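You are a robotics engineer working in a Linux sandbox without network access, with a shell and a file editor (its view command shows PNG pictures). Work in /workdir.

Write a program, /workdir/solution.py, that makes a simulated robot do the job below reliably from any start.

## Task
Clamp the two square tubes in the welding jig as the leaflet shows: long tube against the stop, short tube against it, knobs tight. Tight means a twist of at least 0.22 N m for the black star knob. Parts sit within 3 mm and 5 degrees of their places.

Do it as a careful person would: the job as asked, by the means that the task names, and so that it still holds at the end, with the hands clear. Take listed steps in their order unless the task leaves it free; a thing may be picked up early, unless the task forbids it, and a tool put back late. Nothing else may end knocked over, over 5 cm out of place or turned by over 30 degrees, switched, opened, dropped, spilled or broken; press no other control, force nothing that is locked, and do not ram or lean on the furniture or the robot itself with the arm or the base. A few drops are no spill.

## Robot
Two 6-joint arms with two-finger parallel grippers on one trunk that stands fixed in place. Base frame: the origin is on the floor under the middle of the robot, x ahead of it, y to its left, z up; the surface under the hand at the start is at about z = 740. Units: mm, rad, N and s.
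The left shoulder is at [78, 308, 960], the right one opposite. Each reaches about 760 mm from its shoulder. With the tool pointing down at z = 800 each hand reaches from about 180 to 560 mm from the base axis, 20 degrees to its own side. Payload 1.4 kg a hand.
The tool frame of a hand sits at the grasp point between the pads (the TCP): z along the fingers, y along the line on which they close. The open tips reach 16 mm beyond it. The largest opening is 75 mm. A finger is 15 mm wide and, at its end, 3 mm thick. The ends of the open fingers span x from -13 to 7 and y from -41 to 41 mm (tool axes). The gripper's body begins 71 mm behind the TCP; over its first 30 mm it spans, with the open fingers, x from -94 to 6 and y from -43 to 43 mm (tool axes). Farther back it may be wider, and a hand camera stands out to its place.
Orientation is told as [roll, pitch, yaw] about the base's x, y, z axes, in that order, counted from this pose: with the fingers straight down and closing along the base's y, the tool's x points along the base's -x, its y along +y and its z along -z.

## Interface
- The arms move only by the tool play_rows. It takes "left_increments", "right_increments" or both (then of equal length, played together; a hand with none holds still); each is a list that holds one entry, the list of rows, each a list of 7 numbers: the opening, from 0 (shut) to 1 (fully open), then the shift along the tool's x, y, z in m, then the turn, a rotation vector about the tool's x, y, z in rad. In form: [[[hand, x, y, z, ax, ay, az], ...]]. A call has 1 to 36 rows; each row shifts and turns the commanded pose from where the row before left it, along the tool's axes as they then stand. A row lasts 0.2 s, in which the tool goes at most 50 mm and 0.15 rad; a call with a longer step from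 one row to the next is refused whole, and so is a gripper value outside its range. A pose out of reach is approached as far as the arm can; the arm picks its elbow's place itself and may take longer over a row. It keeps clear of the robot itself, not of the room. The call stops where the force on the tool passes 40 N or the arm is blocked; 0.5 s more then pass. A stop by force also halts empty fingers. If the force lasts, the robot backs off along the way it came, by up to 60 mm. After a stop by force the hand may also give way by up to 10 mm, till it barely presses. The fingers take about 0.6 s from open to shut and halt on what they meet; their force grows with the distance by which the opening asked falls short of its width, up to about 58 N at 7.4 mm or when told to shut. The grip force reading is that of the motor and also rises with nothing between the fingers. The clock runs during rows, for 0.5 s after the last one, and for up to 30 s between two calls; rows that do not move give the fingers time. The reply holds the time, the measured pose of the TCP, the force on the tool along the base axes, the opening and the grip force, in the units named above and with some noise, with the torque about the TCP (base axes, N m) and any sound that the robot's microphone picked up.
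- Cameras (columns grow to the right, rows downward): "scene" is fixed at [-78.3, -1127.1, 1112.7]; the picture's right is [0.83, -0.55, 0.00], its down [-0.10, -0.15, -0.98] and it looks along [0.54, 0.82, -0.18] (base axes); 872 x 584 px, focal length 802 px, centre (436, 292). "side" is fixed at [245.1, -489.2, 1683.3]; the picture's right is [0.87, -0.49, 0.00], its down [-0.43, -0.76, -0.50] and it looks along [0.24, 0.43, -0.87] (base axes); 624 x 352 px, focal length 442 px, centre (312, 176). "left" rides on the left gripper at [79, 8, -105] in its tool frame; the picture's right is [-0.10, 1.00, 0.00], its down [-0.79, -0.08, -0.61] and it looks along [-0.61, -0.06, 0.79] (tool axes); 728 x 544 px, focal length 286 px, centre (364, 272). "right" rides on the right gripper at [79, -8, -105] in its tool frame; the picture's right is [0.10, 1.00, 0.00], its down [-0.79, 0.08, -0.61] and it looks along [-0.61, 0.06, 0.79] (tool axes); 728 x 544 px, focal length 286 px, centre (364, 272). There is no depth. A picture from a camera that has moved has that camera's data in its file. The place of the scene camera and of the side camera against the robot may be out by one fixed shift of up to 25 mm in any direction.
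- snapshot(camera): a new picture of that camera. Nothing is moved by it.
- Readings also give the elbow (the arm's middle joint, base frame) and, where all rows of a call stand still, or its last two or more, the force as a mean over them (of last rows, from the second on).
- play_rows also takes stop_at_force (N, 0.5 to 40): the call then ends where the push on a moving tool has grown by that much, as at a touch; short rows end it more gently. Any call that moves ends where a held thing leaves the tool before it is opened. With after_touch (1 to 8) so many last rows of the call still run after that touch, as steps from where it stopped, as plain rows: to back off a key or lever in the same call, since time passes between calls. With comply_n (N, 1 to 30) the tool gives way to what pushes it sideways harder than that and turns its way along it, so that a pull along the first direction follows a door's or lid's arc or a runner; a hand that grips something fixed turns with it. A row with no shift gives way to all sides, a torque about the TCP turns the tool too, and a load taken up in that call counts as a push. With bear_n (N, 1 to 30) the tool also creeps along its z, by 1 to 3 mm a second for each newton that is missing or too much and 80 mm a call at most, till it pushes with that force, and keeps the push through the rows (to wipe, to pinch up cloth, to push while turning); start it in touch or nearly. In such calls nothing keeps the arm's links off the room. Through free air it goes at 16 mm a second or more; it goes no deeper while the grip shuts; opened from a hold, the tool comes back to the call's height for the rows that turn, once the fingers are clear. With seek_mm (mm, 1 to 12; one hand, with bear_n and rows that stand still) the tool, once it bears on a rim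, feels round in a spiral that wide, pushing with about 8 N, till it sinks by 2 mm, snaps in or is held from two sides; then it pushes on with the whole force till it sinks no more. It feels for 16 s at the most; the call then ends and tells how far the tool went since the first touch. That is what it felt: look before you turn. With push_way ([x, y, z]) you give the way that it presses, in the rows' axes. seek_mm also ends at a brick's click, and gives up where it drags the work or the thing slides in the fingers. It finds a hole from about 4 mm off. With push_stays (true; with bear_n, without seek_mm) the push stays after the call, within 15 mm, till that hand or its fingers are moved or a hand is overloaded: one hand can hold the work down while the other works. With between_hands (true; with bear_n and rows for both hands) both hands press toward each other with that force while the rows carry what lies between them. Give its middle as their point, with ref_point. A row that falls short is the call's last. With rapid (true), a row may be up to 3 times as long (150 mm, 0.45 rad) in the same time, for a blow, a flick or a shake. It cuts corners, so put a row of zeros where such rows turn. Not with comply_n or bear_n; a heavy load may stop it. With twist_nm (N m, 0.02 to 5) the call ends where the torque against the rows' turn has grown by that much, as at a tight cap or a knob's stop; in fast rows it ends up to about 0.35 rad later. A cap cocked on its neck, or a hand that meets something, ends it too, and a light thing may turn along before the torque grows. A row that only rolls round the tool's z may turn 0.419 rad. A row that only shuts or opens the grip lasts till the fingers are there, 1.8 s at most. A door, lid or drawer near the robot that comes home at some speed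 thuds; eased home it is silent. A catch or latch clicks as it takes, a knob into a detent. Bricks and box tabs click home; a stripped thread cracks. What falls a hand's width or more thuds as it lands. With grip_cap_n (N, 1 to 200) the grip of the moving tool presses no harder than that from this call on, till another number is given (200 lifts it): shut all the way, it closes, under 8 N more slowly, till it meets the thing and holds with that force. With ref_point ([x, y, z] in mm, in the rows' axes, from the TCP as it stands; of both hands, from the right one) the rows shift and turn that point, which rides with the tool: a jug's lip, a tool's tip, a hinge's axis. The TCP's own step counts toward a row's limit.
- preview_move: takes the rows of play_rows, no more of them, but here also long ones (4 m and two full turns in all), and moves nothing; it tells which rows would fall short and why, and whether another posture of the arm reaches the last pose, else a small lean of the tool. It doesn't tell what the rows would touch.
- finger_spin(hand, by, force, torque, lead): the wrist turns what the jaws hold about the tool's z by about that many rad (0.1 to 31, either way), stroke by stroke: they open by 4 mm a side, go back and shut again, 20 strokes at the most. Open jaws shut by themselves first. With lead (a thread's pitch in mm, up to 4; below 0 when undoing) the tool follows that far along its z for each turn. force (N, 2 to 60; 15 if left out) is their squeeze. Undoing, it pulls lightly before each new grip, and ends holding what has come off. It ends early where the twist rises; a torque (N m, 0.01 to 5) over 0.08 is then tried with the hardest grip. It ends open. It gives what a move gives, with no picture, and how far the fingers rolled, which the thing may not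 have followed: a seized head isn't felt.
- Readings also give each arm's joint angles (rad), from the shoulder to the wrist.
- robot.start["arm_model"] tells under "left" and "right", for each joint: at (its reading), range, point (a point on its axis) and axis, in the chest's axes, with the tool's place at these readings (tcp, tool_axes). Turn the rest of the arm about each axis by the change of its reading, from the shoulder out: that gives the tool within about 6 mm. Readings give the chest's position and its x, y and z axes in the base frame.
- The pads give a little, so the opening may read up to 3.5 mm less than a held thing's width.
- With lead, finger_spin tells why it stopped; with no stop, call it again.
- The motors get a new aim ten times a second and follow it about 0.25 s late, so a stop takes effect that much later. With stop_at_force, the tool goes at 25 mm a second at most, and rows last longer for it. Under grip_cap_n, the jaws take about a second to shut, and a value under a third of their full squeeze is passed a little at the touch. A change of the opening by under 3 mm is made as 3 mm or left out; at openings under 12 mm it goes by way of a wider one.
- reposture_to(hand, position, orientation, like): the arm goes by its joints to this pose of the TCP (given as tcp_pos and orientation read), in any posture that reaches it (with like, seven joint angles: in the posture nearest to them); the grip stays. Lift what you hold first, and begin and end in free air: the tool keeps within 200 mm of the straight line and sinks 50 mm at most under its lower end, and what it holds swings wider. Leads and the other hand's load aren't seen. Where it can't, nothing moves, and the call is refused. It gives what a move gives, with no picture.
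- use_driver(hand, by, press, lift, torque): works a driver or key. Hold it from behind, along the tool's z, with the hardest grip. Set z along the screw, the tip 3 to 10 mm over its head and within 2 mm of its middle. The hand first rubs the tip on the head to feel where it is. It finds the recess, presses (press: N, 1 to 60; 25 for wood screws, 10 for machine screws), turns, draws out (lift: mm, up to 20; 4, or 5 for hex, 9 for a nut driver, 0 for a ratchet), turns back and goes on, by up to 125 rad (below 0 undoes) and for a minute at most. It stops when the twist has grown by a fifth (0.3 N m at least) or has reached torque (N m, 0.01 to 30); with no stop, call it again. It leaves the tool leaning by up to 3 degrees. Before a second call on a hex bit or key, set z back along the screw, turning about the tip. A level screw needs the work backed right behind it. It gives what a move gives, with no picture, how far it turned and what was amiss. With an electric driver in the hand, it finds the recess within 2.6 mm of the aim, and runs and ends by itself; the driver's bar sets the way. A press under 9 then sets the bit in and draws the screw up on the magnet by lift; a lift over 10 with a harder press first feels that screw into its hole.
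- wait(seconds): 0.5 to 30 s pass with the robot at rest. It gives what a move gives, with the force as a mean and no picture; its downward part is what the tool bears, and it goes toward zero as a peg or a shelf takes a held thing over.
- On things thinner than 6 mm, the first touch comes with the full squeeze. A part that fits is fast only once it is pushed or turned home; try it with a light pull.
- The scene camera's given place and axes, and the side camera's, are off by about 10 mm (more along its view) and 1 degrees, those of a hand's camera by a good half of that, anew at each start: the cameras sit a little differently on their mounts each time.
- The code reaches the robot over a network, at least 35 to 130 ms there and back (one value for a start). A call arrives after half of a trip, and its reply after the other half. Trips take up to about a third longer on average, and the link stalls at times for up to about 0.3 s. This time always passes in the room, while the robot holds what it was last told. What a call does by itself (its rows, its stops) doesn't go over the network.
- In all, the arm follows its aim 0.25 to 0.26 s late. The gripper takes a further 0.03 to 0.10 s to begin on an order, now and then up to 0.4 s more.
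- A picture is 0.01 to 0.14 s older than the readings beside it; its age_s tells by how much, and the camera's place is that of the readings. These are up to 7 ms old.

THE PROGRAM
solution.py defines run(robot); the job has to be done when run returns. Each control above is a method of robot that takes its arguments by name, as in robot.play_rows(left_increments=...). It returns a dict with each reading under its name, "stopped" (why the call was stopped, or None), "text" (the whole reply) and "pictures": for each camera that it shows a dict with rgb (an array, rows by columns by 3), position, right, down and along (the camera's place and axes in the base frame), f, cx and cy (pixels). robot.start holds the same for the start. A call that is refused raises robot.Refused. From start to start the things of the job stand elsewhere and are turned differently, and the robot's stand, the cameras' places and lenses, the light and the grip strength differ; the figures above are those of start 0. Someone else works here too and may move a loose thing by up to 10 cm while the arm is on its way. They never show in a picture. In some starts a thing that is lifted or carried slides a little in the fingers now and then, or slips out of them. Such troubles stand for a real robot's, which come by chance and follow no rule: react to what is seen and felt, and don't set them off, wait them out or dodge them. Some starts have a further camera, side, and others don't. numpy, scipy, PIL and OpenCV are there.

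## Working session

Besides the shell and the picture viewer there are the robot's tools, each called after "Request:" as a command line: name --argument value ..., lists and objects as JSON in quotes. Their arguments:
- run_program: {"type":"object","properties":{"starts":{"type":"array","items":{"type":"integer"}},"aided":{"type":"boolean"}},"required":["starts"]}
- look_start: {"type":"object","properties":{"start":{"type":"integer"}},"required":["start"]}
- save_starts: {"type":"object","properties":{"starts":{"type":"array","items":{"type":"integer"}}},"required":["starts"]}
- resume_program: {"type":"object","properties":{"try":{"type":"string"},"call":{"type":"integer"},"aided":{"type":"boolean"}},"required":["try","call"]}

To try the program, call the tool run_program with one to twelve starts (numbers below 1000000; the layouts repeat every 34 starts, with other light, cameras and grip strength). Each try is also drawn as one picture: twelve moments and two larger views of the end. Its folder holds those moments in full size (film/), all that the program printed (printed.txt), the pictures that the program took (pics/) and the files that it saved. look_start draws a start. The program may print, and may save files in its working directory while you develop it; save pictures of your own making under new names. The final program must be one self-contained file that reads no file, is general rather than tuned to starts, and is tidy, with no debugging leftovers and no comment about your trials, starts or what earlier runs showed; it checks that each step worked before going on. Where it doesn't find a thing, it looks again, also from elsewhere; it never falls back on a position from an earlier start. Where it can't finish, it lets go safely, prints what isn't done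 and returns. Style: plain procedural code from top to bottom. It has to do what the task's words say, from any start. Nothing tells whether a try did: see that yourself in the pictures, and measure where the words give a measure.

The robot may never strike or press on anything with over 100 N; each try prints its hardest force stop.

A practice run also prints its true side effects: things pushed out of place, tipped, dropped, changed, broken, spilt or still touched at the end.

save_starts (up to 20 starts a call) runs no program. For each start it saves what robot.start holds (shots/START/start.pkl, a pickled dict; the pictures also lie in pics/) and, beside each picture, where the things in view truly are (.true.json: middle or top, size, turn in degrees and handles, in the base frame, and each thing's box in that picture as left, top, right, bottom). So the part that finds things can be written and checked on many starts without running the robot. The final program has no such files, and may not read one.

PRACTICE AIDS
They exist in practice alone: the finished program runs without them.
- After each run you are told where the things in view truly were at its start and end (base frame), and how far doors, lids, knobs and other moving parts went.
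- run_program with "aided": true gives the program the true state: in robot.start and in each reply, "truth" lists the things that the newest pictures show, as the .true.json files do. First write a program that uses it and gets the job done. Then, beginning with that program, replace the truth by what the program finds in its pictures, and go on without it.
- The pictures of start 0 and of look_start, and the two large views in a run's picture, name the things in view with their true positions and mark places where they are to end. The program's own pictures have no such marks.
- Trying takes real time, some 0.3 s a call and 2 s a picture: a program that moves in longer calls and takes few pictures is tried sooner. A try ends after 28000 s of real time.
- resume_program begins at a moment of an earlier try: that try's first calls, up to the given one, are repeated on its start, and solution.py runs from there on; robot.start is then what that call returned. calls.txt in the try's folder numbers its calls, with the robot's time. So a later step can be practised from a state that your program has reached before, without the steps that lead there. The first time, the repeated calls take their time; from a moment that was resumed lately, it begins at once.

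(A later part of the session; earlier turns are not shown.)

```bash
cd /workdir && cat src/e_move.py src/f_find.py
```

```text
# ---------------------------------------------------------------- keeping clear

MAP_LOW, MAP_STEP, MAP_SIZE = np.array([-600.0, -900.0]), 2.0, (600, 900)
BEAM = block(-150, 152, -430, 430, 800, 872)


def map_cells(points):
    return np.clip(((points[..., :2] - MAP_LOW) / MAP_STEP).round().astype(int), 0, np.array(MAP_SIZE) - 1)


def height_map(cell, margin, without=()):
    """How high things stand at each place, each widened by the margin."""
    bodies = [carry(thing.pose, body.corners) for thing in cell.things if thing not in without
              for body in SHAPES[thing.kind].solids]
    bodies.append(carry(cell.arms[0].base, BEAM.corners))
    heights = np.full(MAP_SIZE, BENCH, np.float32)
    for corners in sorted(bodies, key=lambda corners: corners[:, 2].max()):
        outline = cv2.convexHull(map_cells(corners)[:, ::-1].astype(np.int32))
        cv2.fillConvexPoly(heights, outline, float(corners[:, 2].max()))
    reach = round(margin / MAP_STEP)
    return np.maximum(cv2.dilate(heights, (disc(reach, reach) > 0).astype(np.uint8)), cell.ground)


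def clearance(heights, poses, points):
    """For each pose, how far its lowest point stays above the map."""
    gaps = np.empty(len(poses))
    for start in range(0, len(poses), 500):
        placed = carry_all(poses[start:start + 500], points)
        cells = map_cells(placed)
        gaps[start:start + 500] = (placed[..., 2] - heights[cells[..., 0], cells[..., 1]]).min(1)
    return gaps


def outline_of(arm):
    """Points on the hand and on what it holds, in the tool frame."""
    points = hand_points(round(max(arm.width, arm.opening)))
    if arm.held:
        points = np.vstack([points, carry(arm.grip, SHAPES[arm.held.kind].edges[::3, :3])])
    return points


def eased(arm, poses):
    """Readings for the poses, each leaned about its TCP by as little as puts it in reach."""
    leans = np.repeat(np.r_[np.arange(0, 10, 0.25), np.arange(10, 50.0)], 2) * np.tile([-DEG, DEG], 80)
    outward = poses[:, :3, 3] - carry(arm.base, shoulder(arm.hand))
    facing = spins(2, np.arctan2(outward[:, 1], outward[:, 0]))[:, None]
    axes = facing @ spins(1, leans) @ np.swapaxes(facing, 2, 3) @ poses[:, None, :3, :3]
    joints, reachable = solve(arm, frames(poses[:, None, :3, 3], axes))
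    rows, first = np.arange(len(poses)), reachable.argmax(1)
    return joints[rows, first], reachable[rows, first]


def straight(start, end, step):
    """Poses on the way from start to end, without the start."""
    change = difference(end, start, np.zeros(3))
    count = int(np.ceil(max(size(change[:3]), 200 * size(change[3:]), 1e-3) / step))
    return np.array([nudged(start, change * k / count, start[:3, 3]) for k in range(1, count + 1)])


def divided(hand, waypoints, pace):
    """A path through the waypoints in joint space, in steps that one row can take."""
    path = [waypoints[0]]
    for end in waypoints[1:]:
        for count in range(1, 200):
            piece = np.linspace(path[-1], end, count + 1)
            steps = rows_between(forward(hand, piece))
            if max(np.linalg.norm(steps[:, :3], axis=1).max() / 0.048,
                   np.linalg.norm(steps[:, 3:], axis=1).max() / 0.145) < pace:
                break
        path += list(piece[1:])


def rows_between(poses):
    steps = np.linalg.inv(poses[:-1]) @ poses[1:]
    return np.c_[steps[:, :3, 3] / 1000, rotation_vector(steps[:, :3, :3])]


def rising(arm, joints, rise):
    """Waypoints straight up from these readings, as far as the arm gets."""
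    lifts = np.outer(np.arange(20, rise + 1, 20), Z)
    if not len(lifts):
        return [joints]
    path, reachable = eased(arm, shifted(true_tool(arm, joints), lifts))
    return [joints, *path[np.cumprod(reachable) > 0]]


def route(cell, arm, goal):
    """Waypoints to the goal that go up, across and down as far as the things between ask for."""
    heights, points = height_map(cell, 14, [arm.held]), outline_of(arm)
    best, widest = None, -np.inf
    for out, back in sorted(itertools.product((0, 40, 80, 140), repeat=2), key=sum):
        ascent, descent = rising(arm, arm.joints, out), rising(arm, goal, back)[::-1]
        for arch in (0, 0.2, 0.4):
            across = [ascent[-1], descent[0]]
            if arch:
                across.insert(1, np.mean(across, axis=0) - [0, arch, 0, 0, 0, 0])
            gap = clearance(heights, true_tool(arm, divided(arm.hand, across, 0.5)), points).min()
            if gap > widest + 2:
                best, widest = ascent[:-1] + across + descent[1:], gap
            if gap > 16:
                return best
    if widest < 0:
        raise Trouble("no free way for the %s arm" % arm.hand)
    return best


# ---------------------------------------------------------------- moving

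def note(arm, reply):
    """Take in the readings of a reply."""
    axes = Rotation.from_euler("xyz", reply[arm.hand + "_orientation"]).as_matrix() @ TOOL_DOWN
    arm.joints = refined(arm.hand, joints_read(arm.hand, reply), frame(reply[arm.hand + "_tcp_pos"], axes))
    arm.width = reply[arm.hand + "_gripper_width"]
    arm.force = np.array(reply[arm.hand + "_wrist_force"])
    arm.reply = reply
    return reply


def play(arm, aims, **options):
    """Lead the arm through commanded poses in the base frame. Tells whether it went all the way."""
    steps = rows_between(np.array([arm.aim, *aims]))
    rows = np.c_[np.full(len(steps), arm.opening / FULL_OPENING), steps].tolist()
    for start in range(0, len(rows), 36):
        reply = note(arm, arm.robot.play_rows(**{arm.hand + "_increments": [rows[start:start + 36]]}, **options))
        if reply["stopped"] or "short" in reply["text"]:
            log("  stopped:", reply["stopped"], [line for line in reply["text"].split("\n") if "short" in line])  #DBG
            arm.aim, arm.aim_known = forward(arm.hand, arm.joints), False
            return False
    arm.aim = aims[-1]
    return True


def follow(arm, waypoints, pace=1.0, free=True, **options):
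    """Go through readings, commanding ahead of them by what the joints' friction holds back.

    What is left over at the end of a move through free air is made up for in the next ones.
    """
    path = np.array([arm.joints, *waypoints])
    commands = [backward(arm.hand, arm.aim)]
    for before, after in zip(path, path[1:]):
        arm.sense = np.where(np.abs(after - before) > 1e-3, np.sign(after - before), arm.sense)
        commands.append(after + FRICTION_LAG * arm.sense)
    aims = list(forward(arm.hand, divided(arm.hand, commands, pace)[1:]))
    if not play(arm, aims + aims[-1:] * 2, **options):
        return False
    if free:
        arm.aim = forward(arm.hand, commands[-1] + (0.4 if arm.aim_known else 1) * (arm.joints - path[-1]))
        arm.aim_known = True
    return True


def tool_of(arm):
    return true_tool(arm, arm.joints, arm.sense)


def glide(arm, tool, pace=0.4, **options):
    """Move the tool on a straight line."""
    joints, reachable = eased(arm, straight(tool_of(arm), tool, 18))
    if not reachable[0]:
        raise Trouble("the %s arm is at the end of its reach" % arm.hand)
    return follow(arm, joints[np.cumprod(reachable) > 0], pace, **options)


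def set_fingers(arm, opening):
    arm.opening = min(opening, FULL_OPENING)
    play(arm, [arm.aim] * 2)


def travel(cell, arm, goal):
    for _ in range(3):
        if follow(arm, route(cell, arm, goal)[1:], 0.7 if arm.held else 1.0) and np.abs(arm.joints - goal).max() < 0.1:
            return
    raise Trouble("the %s arm is held up" % arm.hand)


def travel_above(cell, arm, tool, height):
    joints, reachable = eased(arm, shifted(tool, height * Z)[None])
    if not reachable[0]:
        raise Trouble("a place is out of the %s arm's reach" % arm.hand)
    travel(cell, arm, joints[0])


def park(cell, arm):
    travel(cell, arm, backward(arm.hand, frame([250, 490 * SIDE[arm.hand], 990], TOOL_DOWN)))


def take_turn(cell, arm):
    """Get the other arm out of the way."""
    if cell.working not in (None, arm):
        park(cell, cell.working)
    cell.working = arm


def look(cell, arm):
    view = make_view(arm, arm.robot.snapshot(camera=arm.hand)["pictures"][arm.hand])
    cell.views.append(view)
    return view


def viewpoints(cell, arm, target, near, far, steep):
    """Free postures that show the target ahead of the fingers, and the directions it is seen from."""
    count, draw = 2500, cell.random.uniform
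    axes = spins(2, draw(-PI, PI, count)) @ spins(1, draw(-1.1, 0.7, count)) @ spins(0, draw(-0.7, 0.7, count)) @ TOOL_DOWN
    mount = camera_mount(arm.hand, arm.flaws)
    sight = unit(np.c_[draw(-0.25, 0.25, count), draw(-0.55, -0.35, count), np.ones(count)]) @ mount[:3, :3].T
    offsets = mount[:3, 3] + sight * draw(near, far, (count, 1))
    poses = frames(target - np.einsum("nij,nj->ni", axes, offsets), axes)
    directions = -np.einsum("nij,nj->ni", axes, sight)
    joints, good = solve(arm, poses)
    good &= (directions[:, 2] > steep) & (joints[:, 2] > CRANK + 0.35)
    good[good] = clearance(height_map(cell, 24), poses[good], hand_points(FULL_OPENING)[::2]) > 24
    if good.sum() < 5 and far < 600:
        return viewpoints(cell, arm, target, near, far + 50, steep - 0.05)
    if not good.any():
        raise Trouble("the %s hand can't get a view" % arm.hand)
    return joints[good], directions[good]


def lock_on_plate(cell, arm):
    """Find the plate and set the arm's base frame by it."""
    target, reach = np.zeros(3), 240
    for attempt in range(10):
        joints, directions = viewpoints(cell, arm, target, 300, 360, 0.8)
        travel(cell, arm, joints[np.argmax(directions[:, 2] - 0.1 * np.abs(joints - arm.joints).max(1))])
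        fit = find_plate(look(cell, arm), target, reach)
        log("plate", arm.hand, fit.score, fit.count, fit.pose[:3, 3])  #DBG
        if fit.score < 0.55 or fit.count < 150:
            target, reach = np.r_[cell.random.uniform(-1, 1, 2) * [100, 200], 0], 240
            continue
        arm.base = spun(Z, -heading(fit.pose)) @ frame(-fit.pose[:3, 3] * [1, 1, 0]) @ arm.base
        if size(fit.pose[:2, 3]) < 35 and abs(heading(fit.pose)) < 0.2 and fit.score > 0.7:
            return
        target, reach = np.zeros(3), 120
    raise Trouble("the jig's plate is not to be seen")


def gauge_arm(cell, arm):
    """Look at the plate from postures that differ widely, and calibrate the arm."""
    joints, directions = viewpoints(cell, arm, np.zeros(3), 190, 330, 0.6)
    spaced = np.c_[joints * [2, 1, 1, 1, 1.5, 0.8], directions]
    chosen = [directions[:, 2].argmax()]
    while len(chosen) < 20:
        chosen.append(np.linalg.norm(spaced[:, None] - spaced[chosen], axis=2).min(1).argmax())
    while chosen and len(arm.sightings) < 12:
        wanted = chosen[:12 - len(arm.sightings)]
        nearest = min(wanted, key=lambda k: np.abs(joints[k] - arm.joints).max())
        chosen.remove(nearest)
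        travel(cell, arm, joints[nearest])
        view = look(cell, arm)
        fit = find_plate(view, np.zeros(3), 30)
        if fit.score > 0.6 and fit.count > 150 and abs(heading(fit.pose)) < 0.3:
            sight_plate(arm, view, fit)
            calibrate(arm)
        log("gauge", arm.hand, fit.score, fit.count, fit.pose[:3, 3])  #DBG
    if len(arm.sightings) < 6:
        raise Trouble("the %s arm can't be calibrated on the plate" % arm.hand)
    log("flaws", arm.misfit, arm.flaws[:3], arm.flaws[3:21] / DEG, arm.flaws[21:24], arm.flaws[24:] / DEG)  #DBG


def set_up(robot):
    fixtures = [Record(kind=kind, pose=np.eye(4), halo=halo, placed=True) for kind, halo in (("plate", 0), ("leaflet", -60))]
    cell = Record(arms=[], things=fixtures, views=[], ground=STUD_TOP + 10, working=None, random=np.random.default_rng(0))
    for hand in HANDS:
        arm = Record(robot=robot, hand=hand, base=frame([-465, -80, BENCH - 740]), flaws=USUAL_FLAWS.copy(),
                     sightings=[], sense=np.zeros(6), opening=FULL_OPENING, held=None, grip=None, aim_known=False)
        note(arm, robot.start)
        arm.aim = forward(hand, arm.joints)
        cell.arms.append(arm)
    return cell


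def look_at(cell, arm, target, near, far, count, steep=0.6):
    """Take pictures of a place from directions that differ."""
    joints, directions = viewpoints(cell, arm, target, near, far, steep)
    taken, views = [], []
    for _ in range(count):
        novelty = np.min([np.linalg.norm(directions - other, axis=1) for other in taken + [-Z]], axis=0)
        merit = np.minimum(novelty, 0.75) + 0.4 * directions[:, 2] - 0.1 * np.abs(joints - arm.joints).max(1)
        choice = merit.argmax()
        travel(cell, arm, joints[choice])
        taken.append(directions[choice])
        views.append(look(cell, arm))
    return views


# ---------------------------------------------------------------- finding the things

# For each kind: weights of log red, green and blue that set it off from the wood, the size
# of its patch from above, and the levels at which that patch is looked for.
LOOKS = {"board": (None, (280, 240), (-8,)), "rack": (None, (240, 160), (-8,)),
         "bridge": ((2, -4, 2), (144, 22), (4, 28)), "long tube": ((-3, 0, 3), (200, 25), (-10, 4)),
         "short tube": ((-3, 0, 3), (120, 25), (-10, 4)), "cradle": ((-0.8, 0, 0.8), (22, 22), (-14, 2)),
         "stop": ((1.4, 0, -1.4), (18, 18), (-14, 8)), "knob": ((-1.1, -0.7, 0.6), (26, 26), (-14, -4, 12))}
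STOCK = {"board": 1, "rack": 1, "bridge": 1, "cradle": 4, "stop": 1, "long tube": 1, "short tube": 1, "knob": 2}
SLABS, TUBES, PINNED = ("board", "rack"), ("long tube", "short tube"), ("cradle", "stop")
SUPPORTS = ("plate",) + SLABS
GOOD_FIT = 0.64
WORK_LOW, WORK_HIGH = np.array([-290.0, -580.0]), np.array([330.0, 580.0])

# The ways a thing can lie on a level, as turns from upright in degrees.
RESTS = {"board": [(X, 0)], "rack": [(X, 0)], "long tube": [(X, 0)], "short tube": [(X, 0)],
         "bridge": [(X, 0), (Y, 90), (Y, 180)],
         "cradle": [(X, 0), (X, 52), (X, 90), (Y, 90), (X, 180)],
         "stop": [(X, 0), (X, 90), (X, 180)],
         "knob": [(X, 0), (X, 68), (X, 90), (X, 180)]}


def top_view(views, z, low, high, step):
    """The median colour over the views at each place of a level, and where enough views tell it."""
    places = np.stack(np.meshgrid(np.arange(low[0], high[0], step), np.arange(low[1], high[1], step), [z],
                                  indexing="ij"), -1)[:, :, 0].astype(np.float32)
    layers, counts = [], 0
    for view in views:
        flat, valid = flatten(view, z, low, high, step)
        distance = np.linalg.norm(places - view.camera[:3, 3].astype(np.float32), axis=-1)
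        valid &= distance < min(500, 2.1 * (view.camera[2, 3] - z))
        layers.append(np.where(valid[..., None], flat, 255).astype(np.uint8))
        counts = counts + valid
    ordered = np.sort(layers, axis=0)
    middle = [np.take_along_axis(ordered, np.maximum(k, 0)[None, ..., None], 0)[0] for k in ((counts - 1) // 2, counts // 2)]
    return np.mean(middle, axis=0).astype(np.uint8), counts >= 2


def patch_kernel(patch, angle, step, border):
    """A filter for the mean within a rectangle, less the mean in a border around it if it has one."""
    reach = int((np.hypot(*patch) / 2 + 2 * border) / step)
    offsets = np.stack(np.meshgrid(*[np.arange(-reach, reach + 1) * step] * 2, indexing="ij"), -1)
    outside = (np.abs(offsets @ turn(Z, angle)[:2, :2]) - np.array(patch) / 2).max(-1)
    inner, outer = outside < 0, (outside > border) & (outside < 2 * border)
    return (inner / inner.sum() - 0.7 * outer / max(outer.sum(), 1)).astype(np.float32)


def rims(colours):
    """A picture whose sum over a patch counts the patch's rim where it is lighter than the outside."""
    slopes = np.array(np.gradient(cv2.GaussianBlur(np.log(colours[..., 1] + np.float32(12)), (0, 0), 1.2)))
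    slopes /= np.hypot(*slopes) + 0.06
    return -np.gradient(slopes[0], axis=0) - np.gradient(slopes[1], axis=1)


def likely_places(cell, kind, top_views, low, step):
    """Places and headings where a patch of the kind's colour lies, the clearest first."""
    weights, patch, levels = LOOKS[kind]
    taken = np.zeros(top_views(levels[0])[1].shape, np.uint8)
    for thing in cell.things:
        if thing.kind not in SUPPORTS and kind not in SLABS:
            cells = ((carry(thing.pose, SHAPES[thing.kind].corners)[:, :2] - low) / step).round().astype(np.int32)
            cv2.fillConvexPoly(taken, cv2.convexHull(cells[:, ::-1]), 1)
    open_ground = cv2.dilate(taken, np.ones((7, 7))) == 0
    responses, angles = [], np.arange(0, PI, 2 * DEG) if max(patch) > 50 else [0.0]
    for z in levels:
        colours, valid = top_views(z)
        if kind in SLABS:
            tint, border = 20 * rims(colours), 0
        else:
            contrast = np.log((colours + np.float32(12)) / (cv2.medianBlur(colours, 41) + np.float32(12)))
            tint, border = np.log1p(np.maximum(contrast @ np.float32(weights), 0)), 10
        responses.append([cv2.filter2D(tint * (valid & open_ground), -1, patch_kernel(patch, angle, step, border))
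                          for angle in angles])
    responses = np.max(responses, axis=0)
    response = responses.max(0)
    rows, columns = np.nonzero((response == cv2.dilate(response, np.ones((9, 9)))) & (response > 0.12))
    order = np.argsort(-response[rows, columns])
    return [(low + step * np.array([i, j]), angles[responses[:, i, j].argmax()]) for i, j in zip(rows[order], columns[order])]


def distance_from(thing, place):
    """How far a place lies outside the thing's footprint; below zero within it."""
    outline = cv2.convexHull(carry(thing.pose, SHAPES[thing.kind].corners)[:, :2].astype(np.float32))
    return -cv2.pointPolygonTest(outline, (float(place[0]), float(place[1])), True)


def top_of(support):
    return carry(support.pose, SLAB * Z * (support.kind in SLABS))[2]


def resting_axes(kind, angle):
    """The ways in which a thing can lie on a level, and whether its own z then stands plumb."""
    for axis, degrees in RESTS[kind]:
        if max(LOOKS[kind][1]) > 50:
            headings = angle + np.array([-3, 0, 3]) * DEG - PI / 2 * (kind == "bridge")
            headings = np.r_[headings, headings + PI] if degrees == 90 else headings
        elif degrees % 180 == 0:
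            headings = {"cradle": np.arange(0, 180, 12), "stop": [0], "knob": [0, 15, 30, 45]}[kind] * np.array(DEG)
        else:
            headings = np.arange(0, 360, 15) * DEG
        for axes in spins(2, headings) @ turn(axis, degrees * DEG):
            yield axes, degrees % 180 == 0


def set_on(kind, axes, place, level):
    """The pose of a thing with its middle over a place and its lowest corner on a level."""
    model = SHAPES[kind]
    return frame([*(place[:2] - (axes @ model.middle)[:2]), level - (model.corners @ axes[2]).min()], axes)


def resting_poses(cell, kind, place, angle):
    """The poses in which a thing could lie, stick in a hole or lean on an edge at about this place."""
    radius = SHAPES[kind].radius
    supports = [(thing, distance_from(thing, place)) for thing in cell.things
                if thing.kind in SUPPORTS and kind not in SLABS]
    tops = [top_of(thing) for thing, distance in supports if distance < 8]
    levels = tops + [BENCH] * all(distance > -8 for _, distance in supports)
    hinges = []
    for support, distance in supports:
        if abs(distance) < radius and kind not in PINNED:
            outward = max((sign * support.pose[:3, axis] for axis in (0, 1) for sign in (-1, 1)),
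                          key=lambda way: place @ way[:2] - (carry(support.pose, SHAPES[support.kind].corners) @ way).max())
            hinges.append(np.cross(Z, outward))
    poses = []
    for axes, level in resting_axes(kind, angle):
        poses += [set_on(kind, axes, place, z) for z in levels]
        if level and kind in PINNED and axes[2, 2] > 0:
            poses += [frame([*place, z], axes) for z in tops]
        for hinge, lean in itertools.product(hinges * level, np.array([6, 10, 14, 19, 25]) * DEG):
            poses.append(set_on(kind, turn(hinge, lean) @ axes, place, BENCH))
            if kind in TUBES:
                poses.append(set_on(kind, turn(np.sign(hinge @ axes[:, 1]) * axes[:, 1], lean) @ axes, place, BENCH))
    return poses


def edge_field(view, middle, radius):
    """Around a place in a picture, the clarity of edges as vectors at twice their angle."""
    pixel, depth = project(view, middle)
    scale = view.focal / depth
    half = int(min(1.6 * radius * scale, 700)) + 12
    corner = np.round(pixel) - half
    crop = cv2.warpAffine(view.image, np.c_[np.eye(2), -corner], (2 * half, 2 * half), borderMode=cv2.BORDER_REPLICATE)
    roots = cv2.GaussianBlur(np.sqrt(crop + np.float32(50)), (0, 0), 0.7)
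    across, down = (cv2.Sobel(roots, -1, *order, scale=0.25) for order in ((1, 0), (0, 1)))
    energy = (across ** 2 + down ** 2).mean(2)
    field = np.dstack([(across ** 2 - down ** 2).mean(2), 2 * (across * down).mean(2)]) / (energy[..., None] + 0.4)
    return cv2.GaussianBlur(field, (0, 0), 1.1 * scale), corner


def search(views, model, poses, reach, others):
    """The poses, each shifted on the level to where the edges suit it best, the best first."""
    steps = np.arange(-reach, reach + 1, 2.0)
    shifts = np.stack(np.meshgrid(steps, steps, [0]), -1).reshape(-1, 3)
    fields = [edge_field(view, carry(poses[0], model.middle), model.radius + 2 * reach) for view in views]
    ranked = []
    for pose in poses:
        total, count = np.zeros(len(shifts)), 0
        for view, (field, corner) in zip(views, fields):
            edges = visible_edges(view, model, pose, others)
            edges = edges[::len(edges) // 70 + 1]
            if len(edges):
                points = carry(pose, edges[:, :3])
                along = unit(project(view, points + 0.1 * edges[:, 3:6] @ pose[:3, :3].T)[0] - project(view, points)[0])
                wanted = np.c_[along[:, 1] ** 2 - along[:, 0] ** 2, -2 * along[:, 0] * along[:, 1]]
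                total += (sample(field, project(view, points + shifts[:, None])[0] - corner) * wanted).sum((1, 2))
                count += len(edges)
        ranked.append((total.max() / (count + 30), shifted(pose, shifts[total.argmax()])))
    return [pose for _, pose in sorted(ranked, key=lambda entry: -entry[0])]


def best_views(views, place, others, count):
    """The views that show a place largest, and from different sides."""
    probes = place + np.array([[0, 0, 0], [12, 0, 0], [-12, 0, 0], [0, 12, 0], [0, -12, 0]])
    left = [view for view in views if in_sight(view, probes, others).sum() >= 4]
    chosen = []
    while left and len(chosen) < count:
        sights = np.array([view.camera[:3, 3] - place for view in left])
        novelty = np.min([np.linalg.norm(unit(sights) - other, axis=1) for other in
                          [-Z] + [unit(view.camera[:3, 3] - place) for view in chosen]], axis=0)
        chosen.append(left.pop(np.argmax(np.minimum(novelty + 0.1, 0.7) * sights[:, 2] ** 0.5 / np.sum(sights ** 2, axis=1))))
    return chosen


def tint_of(views, kind, pose, others):
    """How much more of the kind's colour the views show on a pose than around it."""
    model, weights = SHAPES[kind], np.array(LOOKS[kind][0])
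    inner = carry(pose, model.core)
    ring = circle(max(LOOKS[kind][1]) / 2 + 22, inner[:, 2].min(), carry(pose, model.middle))
    differences = [0.0]
    for view in views:
        on, off = (points[in_sight(view, points, others)] for points in (inner, ring))
        if len(on) and len(off):
            on, off = (np.log(sample(view.image, project(view, points)[0][None])[0] + 12) @ weights for points in (on, off))
            differences.append(np.mean(on) - np.median(off))
    return float(np.median(differences[1:] or differences))


def rest_leeway(kind):
    return leeway((6, 6, 0.7), (0.3, 0.3, 4)) if kind in SLABS else leeway((4, 4, 2), (5, 5, 10))


def identify(cell, views, kind, place, angle):
    """The thing of this kind that lies at about a place, or None where the views don't bear it out."""
    model, large = SHAPES[kind], max(LOOKS[kind][1]) > 50
    for _ in range(2):
        chosen = best_views(views, np.r_[place, 25], [], 8 if large else 5)
        if len(chosen) < 2:
            return None
        guesses = search(chosen, model, resting_poses(cell, kind, place, angle), 16, cell.things)[:8]
        fit = best_of(fit_pose(chosen, model, guess, rest_leeway(kind), cell.things, (3, 2, 2, 1.5, 1, 1)) for guess in guesses)
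        tint = 1.0 if kind in SLABS else tint_of(chosen, kind, fit.pose, cell.things)
        log("   cand", kind, place, "score", fit.score, fit.count, "tint", tint, carry(fit.pose, model.middle), slope(fit.pose) / DEG)  #DBG
        if fit.score > GOOD_FIT and tint > 0.25:
            return Record(kind=kind, pose=fit.pose, halo=-1.0 if kind in SLABS else 1.5, placed=False, score=fit.score)
        if fit.score < 0.4 or tint < 0.25:
            break
        place = carry(fit.pose, model.middle)[:2]
    return None


def detect(cell, views, low=WORK_LOW, high=WORK_HIGH):
    """Add the things that are still missing, as far as these views show them."""
    step = 2.5
    top_views = functools.lru_cache(lambda z: top_view(views, z, low, high, step))

    def is_free(kind, place):
        return all(distance_from(thing, place) > 2 for thing in cell.things if thing.kind not in SUPPORTS or kind in SLABS)

    for kind in STOCK:
        misses = 0
        for place, angle in likely_places(cell, kind, top_views, low, step) if missing(cell, kind) else []:
            if missing(cell, kind) and misses < 8 and is_free(kind, place):
                thing = identify(cell, views, kind, place, angle)
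                if thing and is_free(kind, carry(thing.pose, SHAPES[kind].middle)):
                    cell.things.append(thing)
                else:
                    misses += 1


def missing(cell, kind):
    return STOCK[kind] - sum(thing.kind == kind for thing in cell.things)
```

```bash
cd /workdir && cat src/g_plan.py src/h_act.py src/i_job.py dbg.py build.py dev.py
```

```text
# ---------------------------------------------------------------- choosing grips

# Where a kind can be pinched: the point between the pads, the axis they close along, the width
# there, and the drawback of that grip.
PINCHES = {"cradle": [((0, 0, 15), Y, 38, 0), ((0, 16, 15), X, 22, 0.8)],
           "stop": [((0, 0, 23), X, 23, 0), ((0, 0, 13), X, 23, 0.1), ((0, 0, 30), X, 23, 0.6)],
           "knob": [((0, 0, 21), Y, 31.5, 0), ((0, 0, 21), X, 35.4, 0.4)],
           "long tube": [((x, 0, 0), Y, 25, (x / 50) ** 2) for x in (0, 20, 40, 60, 85)],
           "short tube": [((x, 0, 0), Y, 25, (x / 50) ** 2) for x in (0, 3, 20, 45)],
           "bridge": [((0, y, 37), X, 22, y / 50) for y in (0, 24)]}
# How far the fingertips may reach past that point, with the drawback.
DEPTHS = {"cradle": [(10, 0), (6, 0.3), (3, 0.8)], "stop": [(10, 0), (6, 0.3), (3, 0.8)],
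          "knob": [(9, 0), (5, 0.3), (2, 0.8)], "bridge": [(9, 0), (2, 0.2)],
          "long tube": [(5, 0), (0, 0.3), (-4, 0.8)], "short tube": [(5, 0), (0, 0.3), (-4, 0.8)]}
FINGERTIP = 16.0
FINGER_ROOM = 6.0
REGRIP_COST = 3.0


@functools.lru_cache
def grips_of(kind):
    """All grips of a kind: the tool's pose in the thing's frame, the width and the drawback."""
    grips = []
    for (point, axis, width, drawback), side, (depth, shallow) in itertools.product(PINCHES[kind], (1, -1), DEPTHS[kind]):
        upright = np.c_[np.cross(side * axis, -Z), side * axis, -Z]
        for axes in upright @ spins(1, np.arange(0, 360, 6 if kind in TUBES else 4) * DEG):
            tool = frame(point + axes @ [1, 0, depth - FINGERTIP], axes)
            hand = carry(tool, hand_points(width + 2 * FINGER_ROOM))
            if not any(((hand @ body.planes[:, :3].T + body.planes[:, 3]).max(1) < 3).any() for body in SHAPES[kind].solids):
                grips.append((tool, width, drawback + shallow))
    return Record(**dict(zip(("tools", "widths", "drawbacks"), map(np.array, zip(*grips)))))


def likenesses(kind, lean=0):
    """Turns that leave a thing looking the same, or a tube nearly so, with their drawbacks."""
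    if kind not in TUBES:
        return [(spun(Z, angle * DEG), 0) for angle in range(0, 360, {"stop": 15, "knob": 60}.get(kind, 180))]
    leans = [degrees for degrees in (0, 3, -3, 6, -6, 9, -9, 14, -14, 20, -20, 25, -25, 30, -30) if abs(degrees) <= lean]
    return [(spun(X, (quarter + degrees) * DEG) @ spun(Z, half), abs(degrees) / 5)
            for quarter in (0, 90, 180, 270) for degrees in leans for half in (0, PI)]


def sunk(heights, kind, poses):
    """How far a thing has to rise from each pose to be free."""
    return np.maximum(-clearance(heights, poses, SHAPES[kind].edges[::2, :3]), 0)


def posture_costs(arm, heights, tools, rises, width):
    """How awkward each pose of the tool is; infinite where it can't be taken, or not risen from."""
    joints, good = solve(arm, tools)
    risen, free = solve(arm, shifted(tools[good], np.outer(rises[good], Z)))
    good[good] = free
    tools, joints = tools[good], np.stack([joints[good], risen[free]])
    gaps = clearance(heights, tools, np.vstack([hand_points(width + 2 * FINGER_ROOM), hand_points(width)]))
    spare = np.minimum(joints - JOINT_LOW, JOINT_HIGH - joints).min(0)
    costs = np.full(len(good), np.inf)
    costs[good] = (2 * (1 + tools[:, 2, 2]) + 4 * tools[:, 2, 1] ** 2 + 2 * np.exp(-spare / 0.15).sum(1)
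                   + np.where(gaps > 0.8, 3 / np.maximum(gaps, 0.8) ** 1.5, np.inf))
    return costs


def grip_costs(arm, heights, kind, poses, grips, alikes):
    """For each pose of a thing and each grip: the cost, and the pose of the tool."""
    rises = sunk(heights, kind, poses) + 5
    costs = np.full((len(poses), len(grips.tools)), np.inf)
    tools = np.zeros(costs.shape + (4, 4), np.float32)
    for likeness, drawback in alikes:
        alike = poses @ likeness
        ups = np.einsum("pi,gij->pgj", alike[:, 2, :3], grips.tools[:, :3, :3])
        handy = (ups[..., 2] < -0.3) & (np.abs(ups[..., 1]) < 0.55)
        for width in np.unique(grips.widths):
            rows, columns = np.nonzero(handy & (grips.widths == width))
            if len(rows):
                tried = alike[rows] @ grips.tools[columns]
                new = posture_costs(arm, heights, tried, rises[rows], width) + drawback + grips.drawbacks[columns] / 2
                better = new < costs[rows, columns]
                rows, columns = rows[better], columns[better]
                costs[rows, columns], tools[rows, columns] = new[better], tried[better]
    return costs, tools


def goal_costs(arm, heights, kind, goal, grips):
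    """For each grip the cost and the tool's pose at the goal. A knob needs room to be turned."""
    if kind != "knob":
        costs, tools = grip_costs(arm, heights, kind, goal[None], grips, likenesses(kind, 9))
        return costs[0], tools[0].astype(float)
    turned = goal @ frames(np.zeros(3), spins(2, -np.arange(24) * 15 * DEG))
    costs, tools = grip_costs(arm, heights, kind, turned, grips, [(np.eye(4), 0)])
    ahead = np.cumsum([np.roll(costs, -k, 0) for k in range(13)], axis=0)
    costs = np.min([ahead[k] / (k + 1) + 8 / k for k in range(3, 13)], axis=0)
    best, columns = costs.argmin(0), np.arange(costs.shape[1])
    return costs[best, columns], tools[best, columns].astype(float)


def way_stations(cell, thing, count=200):
    """Poses in which a thing can be set down for another grip, with their drawbacks."""
    kind, draw = thing.kind, cell.random.uniform
    heights = height_map(cell, 12, [thing])
    floor = cv2.erode(heights, np.ones((21, 21)))
    rests = {"cradle": [(Y, 90)], "stop": [(X, 90)], "knob": [(X, 0), (X, 90)]}.get(kind, [(X, 0)])
    stations = []
    if kind in PINNED:
        holes = [hole for hole in HOLES if heights[tuple(map_cells(hole))] < 1]
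        stations = [(spun(Z, angle, hole), 0) for hole in holes for angle in np.arange(0, PI, PI / 6 if kind == "cradle" else PI)]
    for attempt in range(30 * count):
        axis, degrees = rests[attempt % len(rests)]
        place = np.array([draw(-180, 180), draw(-440, 440)])
        pose = set_on(kind, turn(Z, draw(-PI, PI)) @ turn(axis, degrees * DEG), place, heights[tuple(map_cells(place))])
        under = tuple(map_cells(carry(pose, SHAPES[kind].edges[::4, :3])).T)
        if heights[under].max() - floor[under].min() < 1.5 and heights[under].max() < -4:
            stations.append((pose, degrees / 90))
            if len(stations) >= count:
                break
    return tuple(map(np.array, zip(*stations)))


def plan_transfer(cell, thing, goal):
    """The arm and grip to begin with on the cheapest way to the goal."""
    kind, grips, heights = thing.kind, grips_of(thing.kind), height_map(cell, 4, [thing])
    picks, tools = zip(*[grip_costs(arm, heights, kind, thing.pose[None], grips, likenesses(kind, 30)) for arm in cell.arms])
    picks = np.vstack(picks) + [[0.3 * (arm is not cell.working)] for arm in cell.arms]
    direct = np.array([goal_costs(arm, heights, kind, goal, grips)[0] for arm in cell.arms])
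    plan, onward = Record(thing=thing, goal=goal, stations=None), direct
    if np.isfinite(picks.min() + direct.min()) and (picks + direct).min() > picks.min() + direct.min() + REGRIP_COST:
        plan.stations, drawbacks = way_stations(cell, thing)
        halts = np.array([grip_costs(arm, heights, kind, plan.stations, grips, likenesses(kind))[0] for arm in cell.arms])
        for _ in range(3):
            plan.remaining = (halts + onward[:, None]).min((0, 2)) + drawbacks + REGRIP_COST
            onward = np.minimum(direct, (halts + plan.remaining[:, None]).min(1))
    totals = picks + onward
    hand, grip = np.unravel_index(totals.argmin(), totals.shape)
    plan.arm, plan.cost, plan.direct = cell.arms[hand], totals[hand, grip], direct[hand, grip] <= onward[hand, grip]
    plan.tool, plan.grip, plan.width = tools[hand][0, grip].astype(float), inverse(grips.tools[grip]), grips.widths[grip]
    return plan


# ---------------------------------------------------------------- handling

def others_than(cell, thing):
    return [other for other in cell.things if other is not thing and all(other is not arm.held for arm in cell.arms)]


def refit(cell, thing, views, prior):
    """Bring a thing's pose up to date. Tells whether the views show it about where it was."""
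    fit = fit_pose(views, SHAPES[thing.kind], thing.pose, prior, others_than(cell, thing), slack=0.5 * (len(views) > 1))
    log("  refit", thing.kind, fit.score, fit.count, difference(fit.pose, thing.pose, SHAPES[thing.kind].middle) * [1, 1, 1, 57, 57, 57])  #DBG
    if fit.score > 0.55:
        thing.pose = fit.pose
    return fit.score > 0.55


def check_grip(cell, arm):
    """Measure how the held thing sits between the fingers, and return the view that showed it."""
    view, model = look(cell, arm), SHAPES[arm.held.kind]
    prior = leeway((3, 0.5, 3), (1, 8, 1.5), view.tool[:3, :3])
    fit = fit_pose([view], model, view.tool @ arm.grip, prior, spreads=(6, 4, 3, 2, 1.5, 1, 1), slack=0)
    grip = inverse(view.tool) @ fit.pose
    log("  in hand", fit.score, fit.count, difference(grip, arm.grip, carry(inverse(arm.grip), [0, 0, 0])) * [1, 1, 1, 57, 57, 57], "width", arm.width)  #DBG
    arm.grip = grip
    view.held = [Record(kind=arm.held.kind, pose=fit.pose, halo=1.5)]
    return view


def plate_in(cell, view):
    """Where this view shows the plate; this takes up what the calibration leaves."""
    plate = cell.things[0]
    fit = fit_pose([view], SHAPES["plate"], plate.pose, leeway(1, 0.2), others_than(cell, plate), slack=0)
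    log("  plate", fit.score, fit.count, difference(fit.pose, plate.pose, np.zeros(3)) * [1, 1, 1, 57, 57, 57])  #DBG
    return fit.pose if fit.score > 0.5 else plate.pose


def miss(arm, tool):
    return difference(tool_of(arm), tool, np.zeros(3)) * [1, 1, 1, 1 / DEG, 1 / DEG, 1 / DEG]


def pick_up(cell, plan):
    arm, thing = plan.arm, plan.thing
    offset = inverse(thing.pose) @ plan.tool
    set_fingers(arm, FULL_OPENING)
    travel_above(cell, arm, plan.tool, 50)
    if not refit(cell, thing, [look(cell, arm)], leeway((3, 3, 1), (2, 2, 4))):
        return False
    tool = thing.pose @ offset
    set_fingers(arm, plan.width + 2 * FINGER_ROOM)
    glide(arm, tool)
    log("  at grip", miss(arm, tool), arm.force)  #DBG
    set_fingers(arm, 0)
    log("  closed", miss(arm, tool), arm.width, arm.force, arm.reply[arm.hand + "_finger_force"])  #DBG
    rise = sunk(height_map(cell, 4, [thing]), thing.kind, thing.pose[None])[0]
    arm.held, arm.grip, arm.held_width = thing, plan.grip, plan.width
    glide(arm, shifted(tool_of(arm), (rise + 25) * Z))
    check_grip(cell, arm)
    return True


def put_down(cell, plan):
    arm, thing = plan.arm, plan.thing
    heights = height_map(cell, 4, [thing])
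    grips = Record(tools=inverse(arm.grip)[None], widths=np.array([arm.held_width]), drawbacks=np.zeros(1))
    (cost,), (tool,) = goal_costs(arm, heights, thing.kind, plan.goal, grips)
    log("  goal cost", cost)  #DBG
    target = tool @ arm.grip
    depth = sunk(heights, thing.kind, target[None])[0]
    travel_above(cell, arm, tool, depth + 22)
    view = check_grip(cell, arm)
    tool = plate_in(cell, view) @ target @ inverse(arm.grip)
    insert(arm, tool, depth)
    set_fingers(arm, arm.held_width + 2 * FINGER_ROOM)
    log("  opened", miss(arm, tool), arm.force)  #DBG
    arm.held, thing.pose, thing.placed = None, target, True
    glide(arm, shifted(tool, 45 * Z))
    refit(cell, thing, [look(cell, arm)], leeway(2, 3))


def insert(arm, tool, depth):
    glide(arm, shifted(tool, (depth + 3) * Z))
    log("  over", depth, miss(arm, tool), arm.force)  #DBG
    glide(arm, shifted(tool, (depth - 6) * Z), 0.15, free=False)
    log("  in", miss(arm, tool), arm.force)  #DBG
    if miss(arm, tool)[2] > depth - 3:
        down = (-tool[2, :3]).tolist()
        play(arm, [arm.aim] * 3, bear_n=15, seek_mm=4, push_way=down)
        log("  seek", miss(arm, tool), arm.force, arm.reply["text"])  #DBG
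        arm.aim, arm.aim_known = forward(arm.hand, arm.joints), False
    glide(arm, shifted(tool, -2 * Z), 0.15, free=False)
    log("  home", miss(arm, tool), arm.force)  #DBG


# ---------------------------------------------------------------- the job

SURVEY = [(-150, 200), (-150, 400), (10, 410), (170, 400), (170, 220), (10, 240)]
TUBE_LEVEL = 20.5
STEPS = [("cradle", spun(Z, PI / 2, (50, 50, 0))), ("cradle", spun(Z, PI / 2, (50, -50, 0))),
         ("cradle", frame((0, 0, 0))), ("cradle", frame((-50, 0, 0))), ("stop", frame((50, 100, 0))),
         ("long tube", spun(Z, PI / 2, (50, -11.5, TUBE_LEVEL))), ("short tube", frame((-22.5, 0, TUBE_LEVEL))),
         ("bridge", frame((-25, 0, 0)))] + [("knob", frame((*stud, 41))) for stud in STUDS]


def get_ready(cell):
    """Calibrate both arms and find the parts."""
    for arm in cell.arms:
        park(cell, arm)
    for arm in cell.arms[::-1]:
        take_turn(cell, arm)
        arm.base = cell.arms[-1].base
        lock_on_plate(cell, arm)
        gauge_arm(cell, arm)
        for x, y in SURVEY:
            look_at(cell, arm, np.array([x, y * SIDE[arm.hand], BENCH]), 260, 320, 2)
    for view in cell.views:
        view.tool = true_tool(view.arm, view.joints, view.sense)
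        view.camera = view.tool @ camera_mount(view.arm.hand, view.arm.flaws)
    detect(cell, cell.views)
    cell.ground = BENCH


import pickle,time
np.set_printoptions(suppress=True,precision=2,linewidth=220)
import sys as _sys
LOGFILE=_sys.stdout if 'OFFLINE' in globals() else open('log.txt','w')
def log(*a):
    print(*[round(float(x),2) if isinstance(x,(float,np.floating)) else x for x in a],file=LOGFILE,flush=True)
def pack_view(v):
    d={k:x for k,x in v.__dict__.items() if k not in('image','clear','hand','arm','held') and not k.startswith('_')}
    d['jpg']=cv2.imencode('.webp',v.image,[cv2.IMWRITE_WEBP_QUALITY,101])[1];d['mask']=cv2.imencode('.png',v.clear.astype(np.uint8))[1]
    d['h']=v.arm.hand;d['held']=[(t.kind,t.pose) for t in v.held];d['solids']=[(b.corners,b.planes) for b in v.hand]
    return d
def plain(t):return {k:x for k,x in t.__dict__.items() if isinstance(x,(str,float,int,bool,np.ndarray,np.generic,type(None)))}
def dump(cell,name='cell.pkl',first=0):
    pickle.dump(dict(views=[pack_view(v) for v in cell.views[first:]],arms=[dict(plain(a),sightings=[s.__dict__ for s in a.sightings]) for a in cell.arms],
        things=[plain(t) for t in cell.things],working=cell.working and cell.working.hand,ground=cell.ground),open(name,'wb'))
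class Counted:
    def __init__(s,robot,n=0):s.robot=robot;s.n=n;s.start=robot.start;s.Refused=robot.Refused
    def __getattr__(s,name):
        f=getattr(s.robot,name)
        def g(**k):
            s.n+=1;return f(**k)
        return g
def checkpoint(cell,tag=''):
    n=cell.arms[0].robot.n;log('== checkpoint',n,tag,'t',cell.arms[0].reply['time_s'],cell.arms[1].reply['time_s'],'views',len(cell.views),'cpu',time.process_time());dump(cell,'state%d.pkl'%n,len(cell.views))
def restore(robot,path):
    d=pickle.load(open(path,'rb'));robot=Counted(robot,int(path.split('state')[1][:-4]))
    cell=Record(arms=[],things=[Record(**t) for t in d['things']],views=[],ground=d['ground'],working=None,random=np.random.default_rng(0))
    for a in d['arms']:
        arm=Record(**a);arm.robot=robot;arm.sightings=[Record(**s) for s in arm.sightings];arm.reply=dict(time_s=0);cell.arms.append(arm)
        if arm.hand==d['working']:cell.working=arm
    return cell
import sys,glob
extra=sys.argv[1] if len(sys.argv)>1 else None
final=extra=='final'
text=''.join(open(f).read() for f in sorted(glob.glob('/workdir/src/*.py')))
if final:
    text=''.join(l for l in text.splitlines(True) if not l.rstrip().endswith('#DBG'))
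else:
    text+='\n'+open('/workdir/dbg.py').read()
    if extra:text+='\n'+open(extra).read()
open('/workdir/solution.py','w').write(text.rstrip()+'\n')
compile(text,'solution.py','exec');print(len(text.splitlines()),'lines')
import glob,pickle,sys,os
def load(names=None):
    ns={'OFFLINE':1}
    for f in sorted(glob.glob('/workdir/src/*.py')):
        if names is None or os.path.basename(f)[0] in names: exec(compile(open(f).read(),f,'exec'),ns)
    exec(open('/workdir/dbg.py').read(),ns)
    return ns
def overlay(ns,view,items,half=None,centre=None,k=4,gamma=.7,others=()):
    import numpy as np,cv2
    im=np.clip(255*(np.maximum(view.image[...,::-1],0)/255.)**gamma,0,255).astype(np.uint8)
    o=np.zeros(2)
    if half:
        c=ns['project'](view,np.array([centre]))[0][0].round().astype(int);c=np.clip(c,-half,[728+half,544+half]);o=c-half
        im=cv2.warpAffine(im,np.float32([[1,0,-o[0]],[0,1,-o[1]]]),(2*half,2*half))
    im=cv2.resize(im,None,fx=k,fy=k,interpolation=cv2.INTER_CUBIC)
    for model,pose in items:
        e=ns['visible_edges'](view,model,pose,others)
        for u in ns['project'](view,ns['carry'](pose,e[:,:3]))[0]:
            cv2.circle(im,tuple((((u-o+.5)*k-.5)*4).round().astype(int).tolist()),4 if k>=2 else 2,(0,255,0),-1,cv2.LINE_AA,2)
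    return im

def loadcell(ns,path):
    import numpy as np,cv2
    R=ns['Record'];d=pickle.load(open(path,'rb'))
    cell=R(arms=[R(hand=a['hand'],base=a['base'],flaws=a['flaws'],sightings=[R(**s) for s in a['sightings']],held=None,width=75,opening=75,sense=np.zeros(6)) for a in d['arms']],things=[R(**t) for t in d['things']],views=[],ground=-26.,random=np.random.default_rng(0))
    for v in d['views']:
        v=dict(v);im=cv2.imdecode(v.pop('jpg'),1);m=cv2.imdecode(v.pop('mask'),0)>0
        v['held']=[R(kind=k,pose=p,halo=1.5) for k,p in v['held']];v['hand']=[R(corners=c,planes=p) for c,p in v.pop('solids')]
        cell.views.append(R(image=im,clear=m,arm=cell.arms[v['h']=='right'],**v))
    return cell
def recal(ns,cell):
    for v in cell.views:
        v.tool=ns['true_tool'](v.arm,v.joints,v.sense);v.camera=v.tool@ns['camera_mount'](v.arm.hand,v.arm.flaws)
def show(v,g=.7):
    import numpy as np
    return np.clip(255*(v.image[...,::-1]/255.)**g,0,255).astype(np.uint8)
def truth(s):
    import numpy as np
    from truth import things
    T=things(s%34);pl=np.array([t for t in T if 'plate' in t['name']][0]['centre']);pl[2]=766;out=[]
    for t in T:
        n=t['name'];k='long tube' if 'long' in n else 'short tube' if 'short' in n else n.split()[-1]
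        if k not in('leaflet','plate') and not any(o[0]==k and np.linalg.norm(o[1]+pl-t['centre'])<6 for o in out):out.append((k,np.array(t['centre'])-pl,t['yaw'],t['tilt']))
    return out
```

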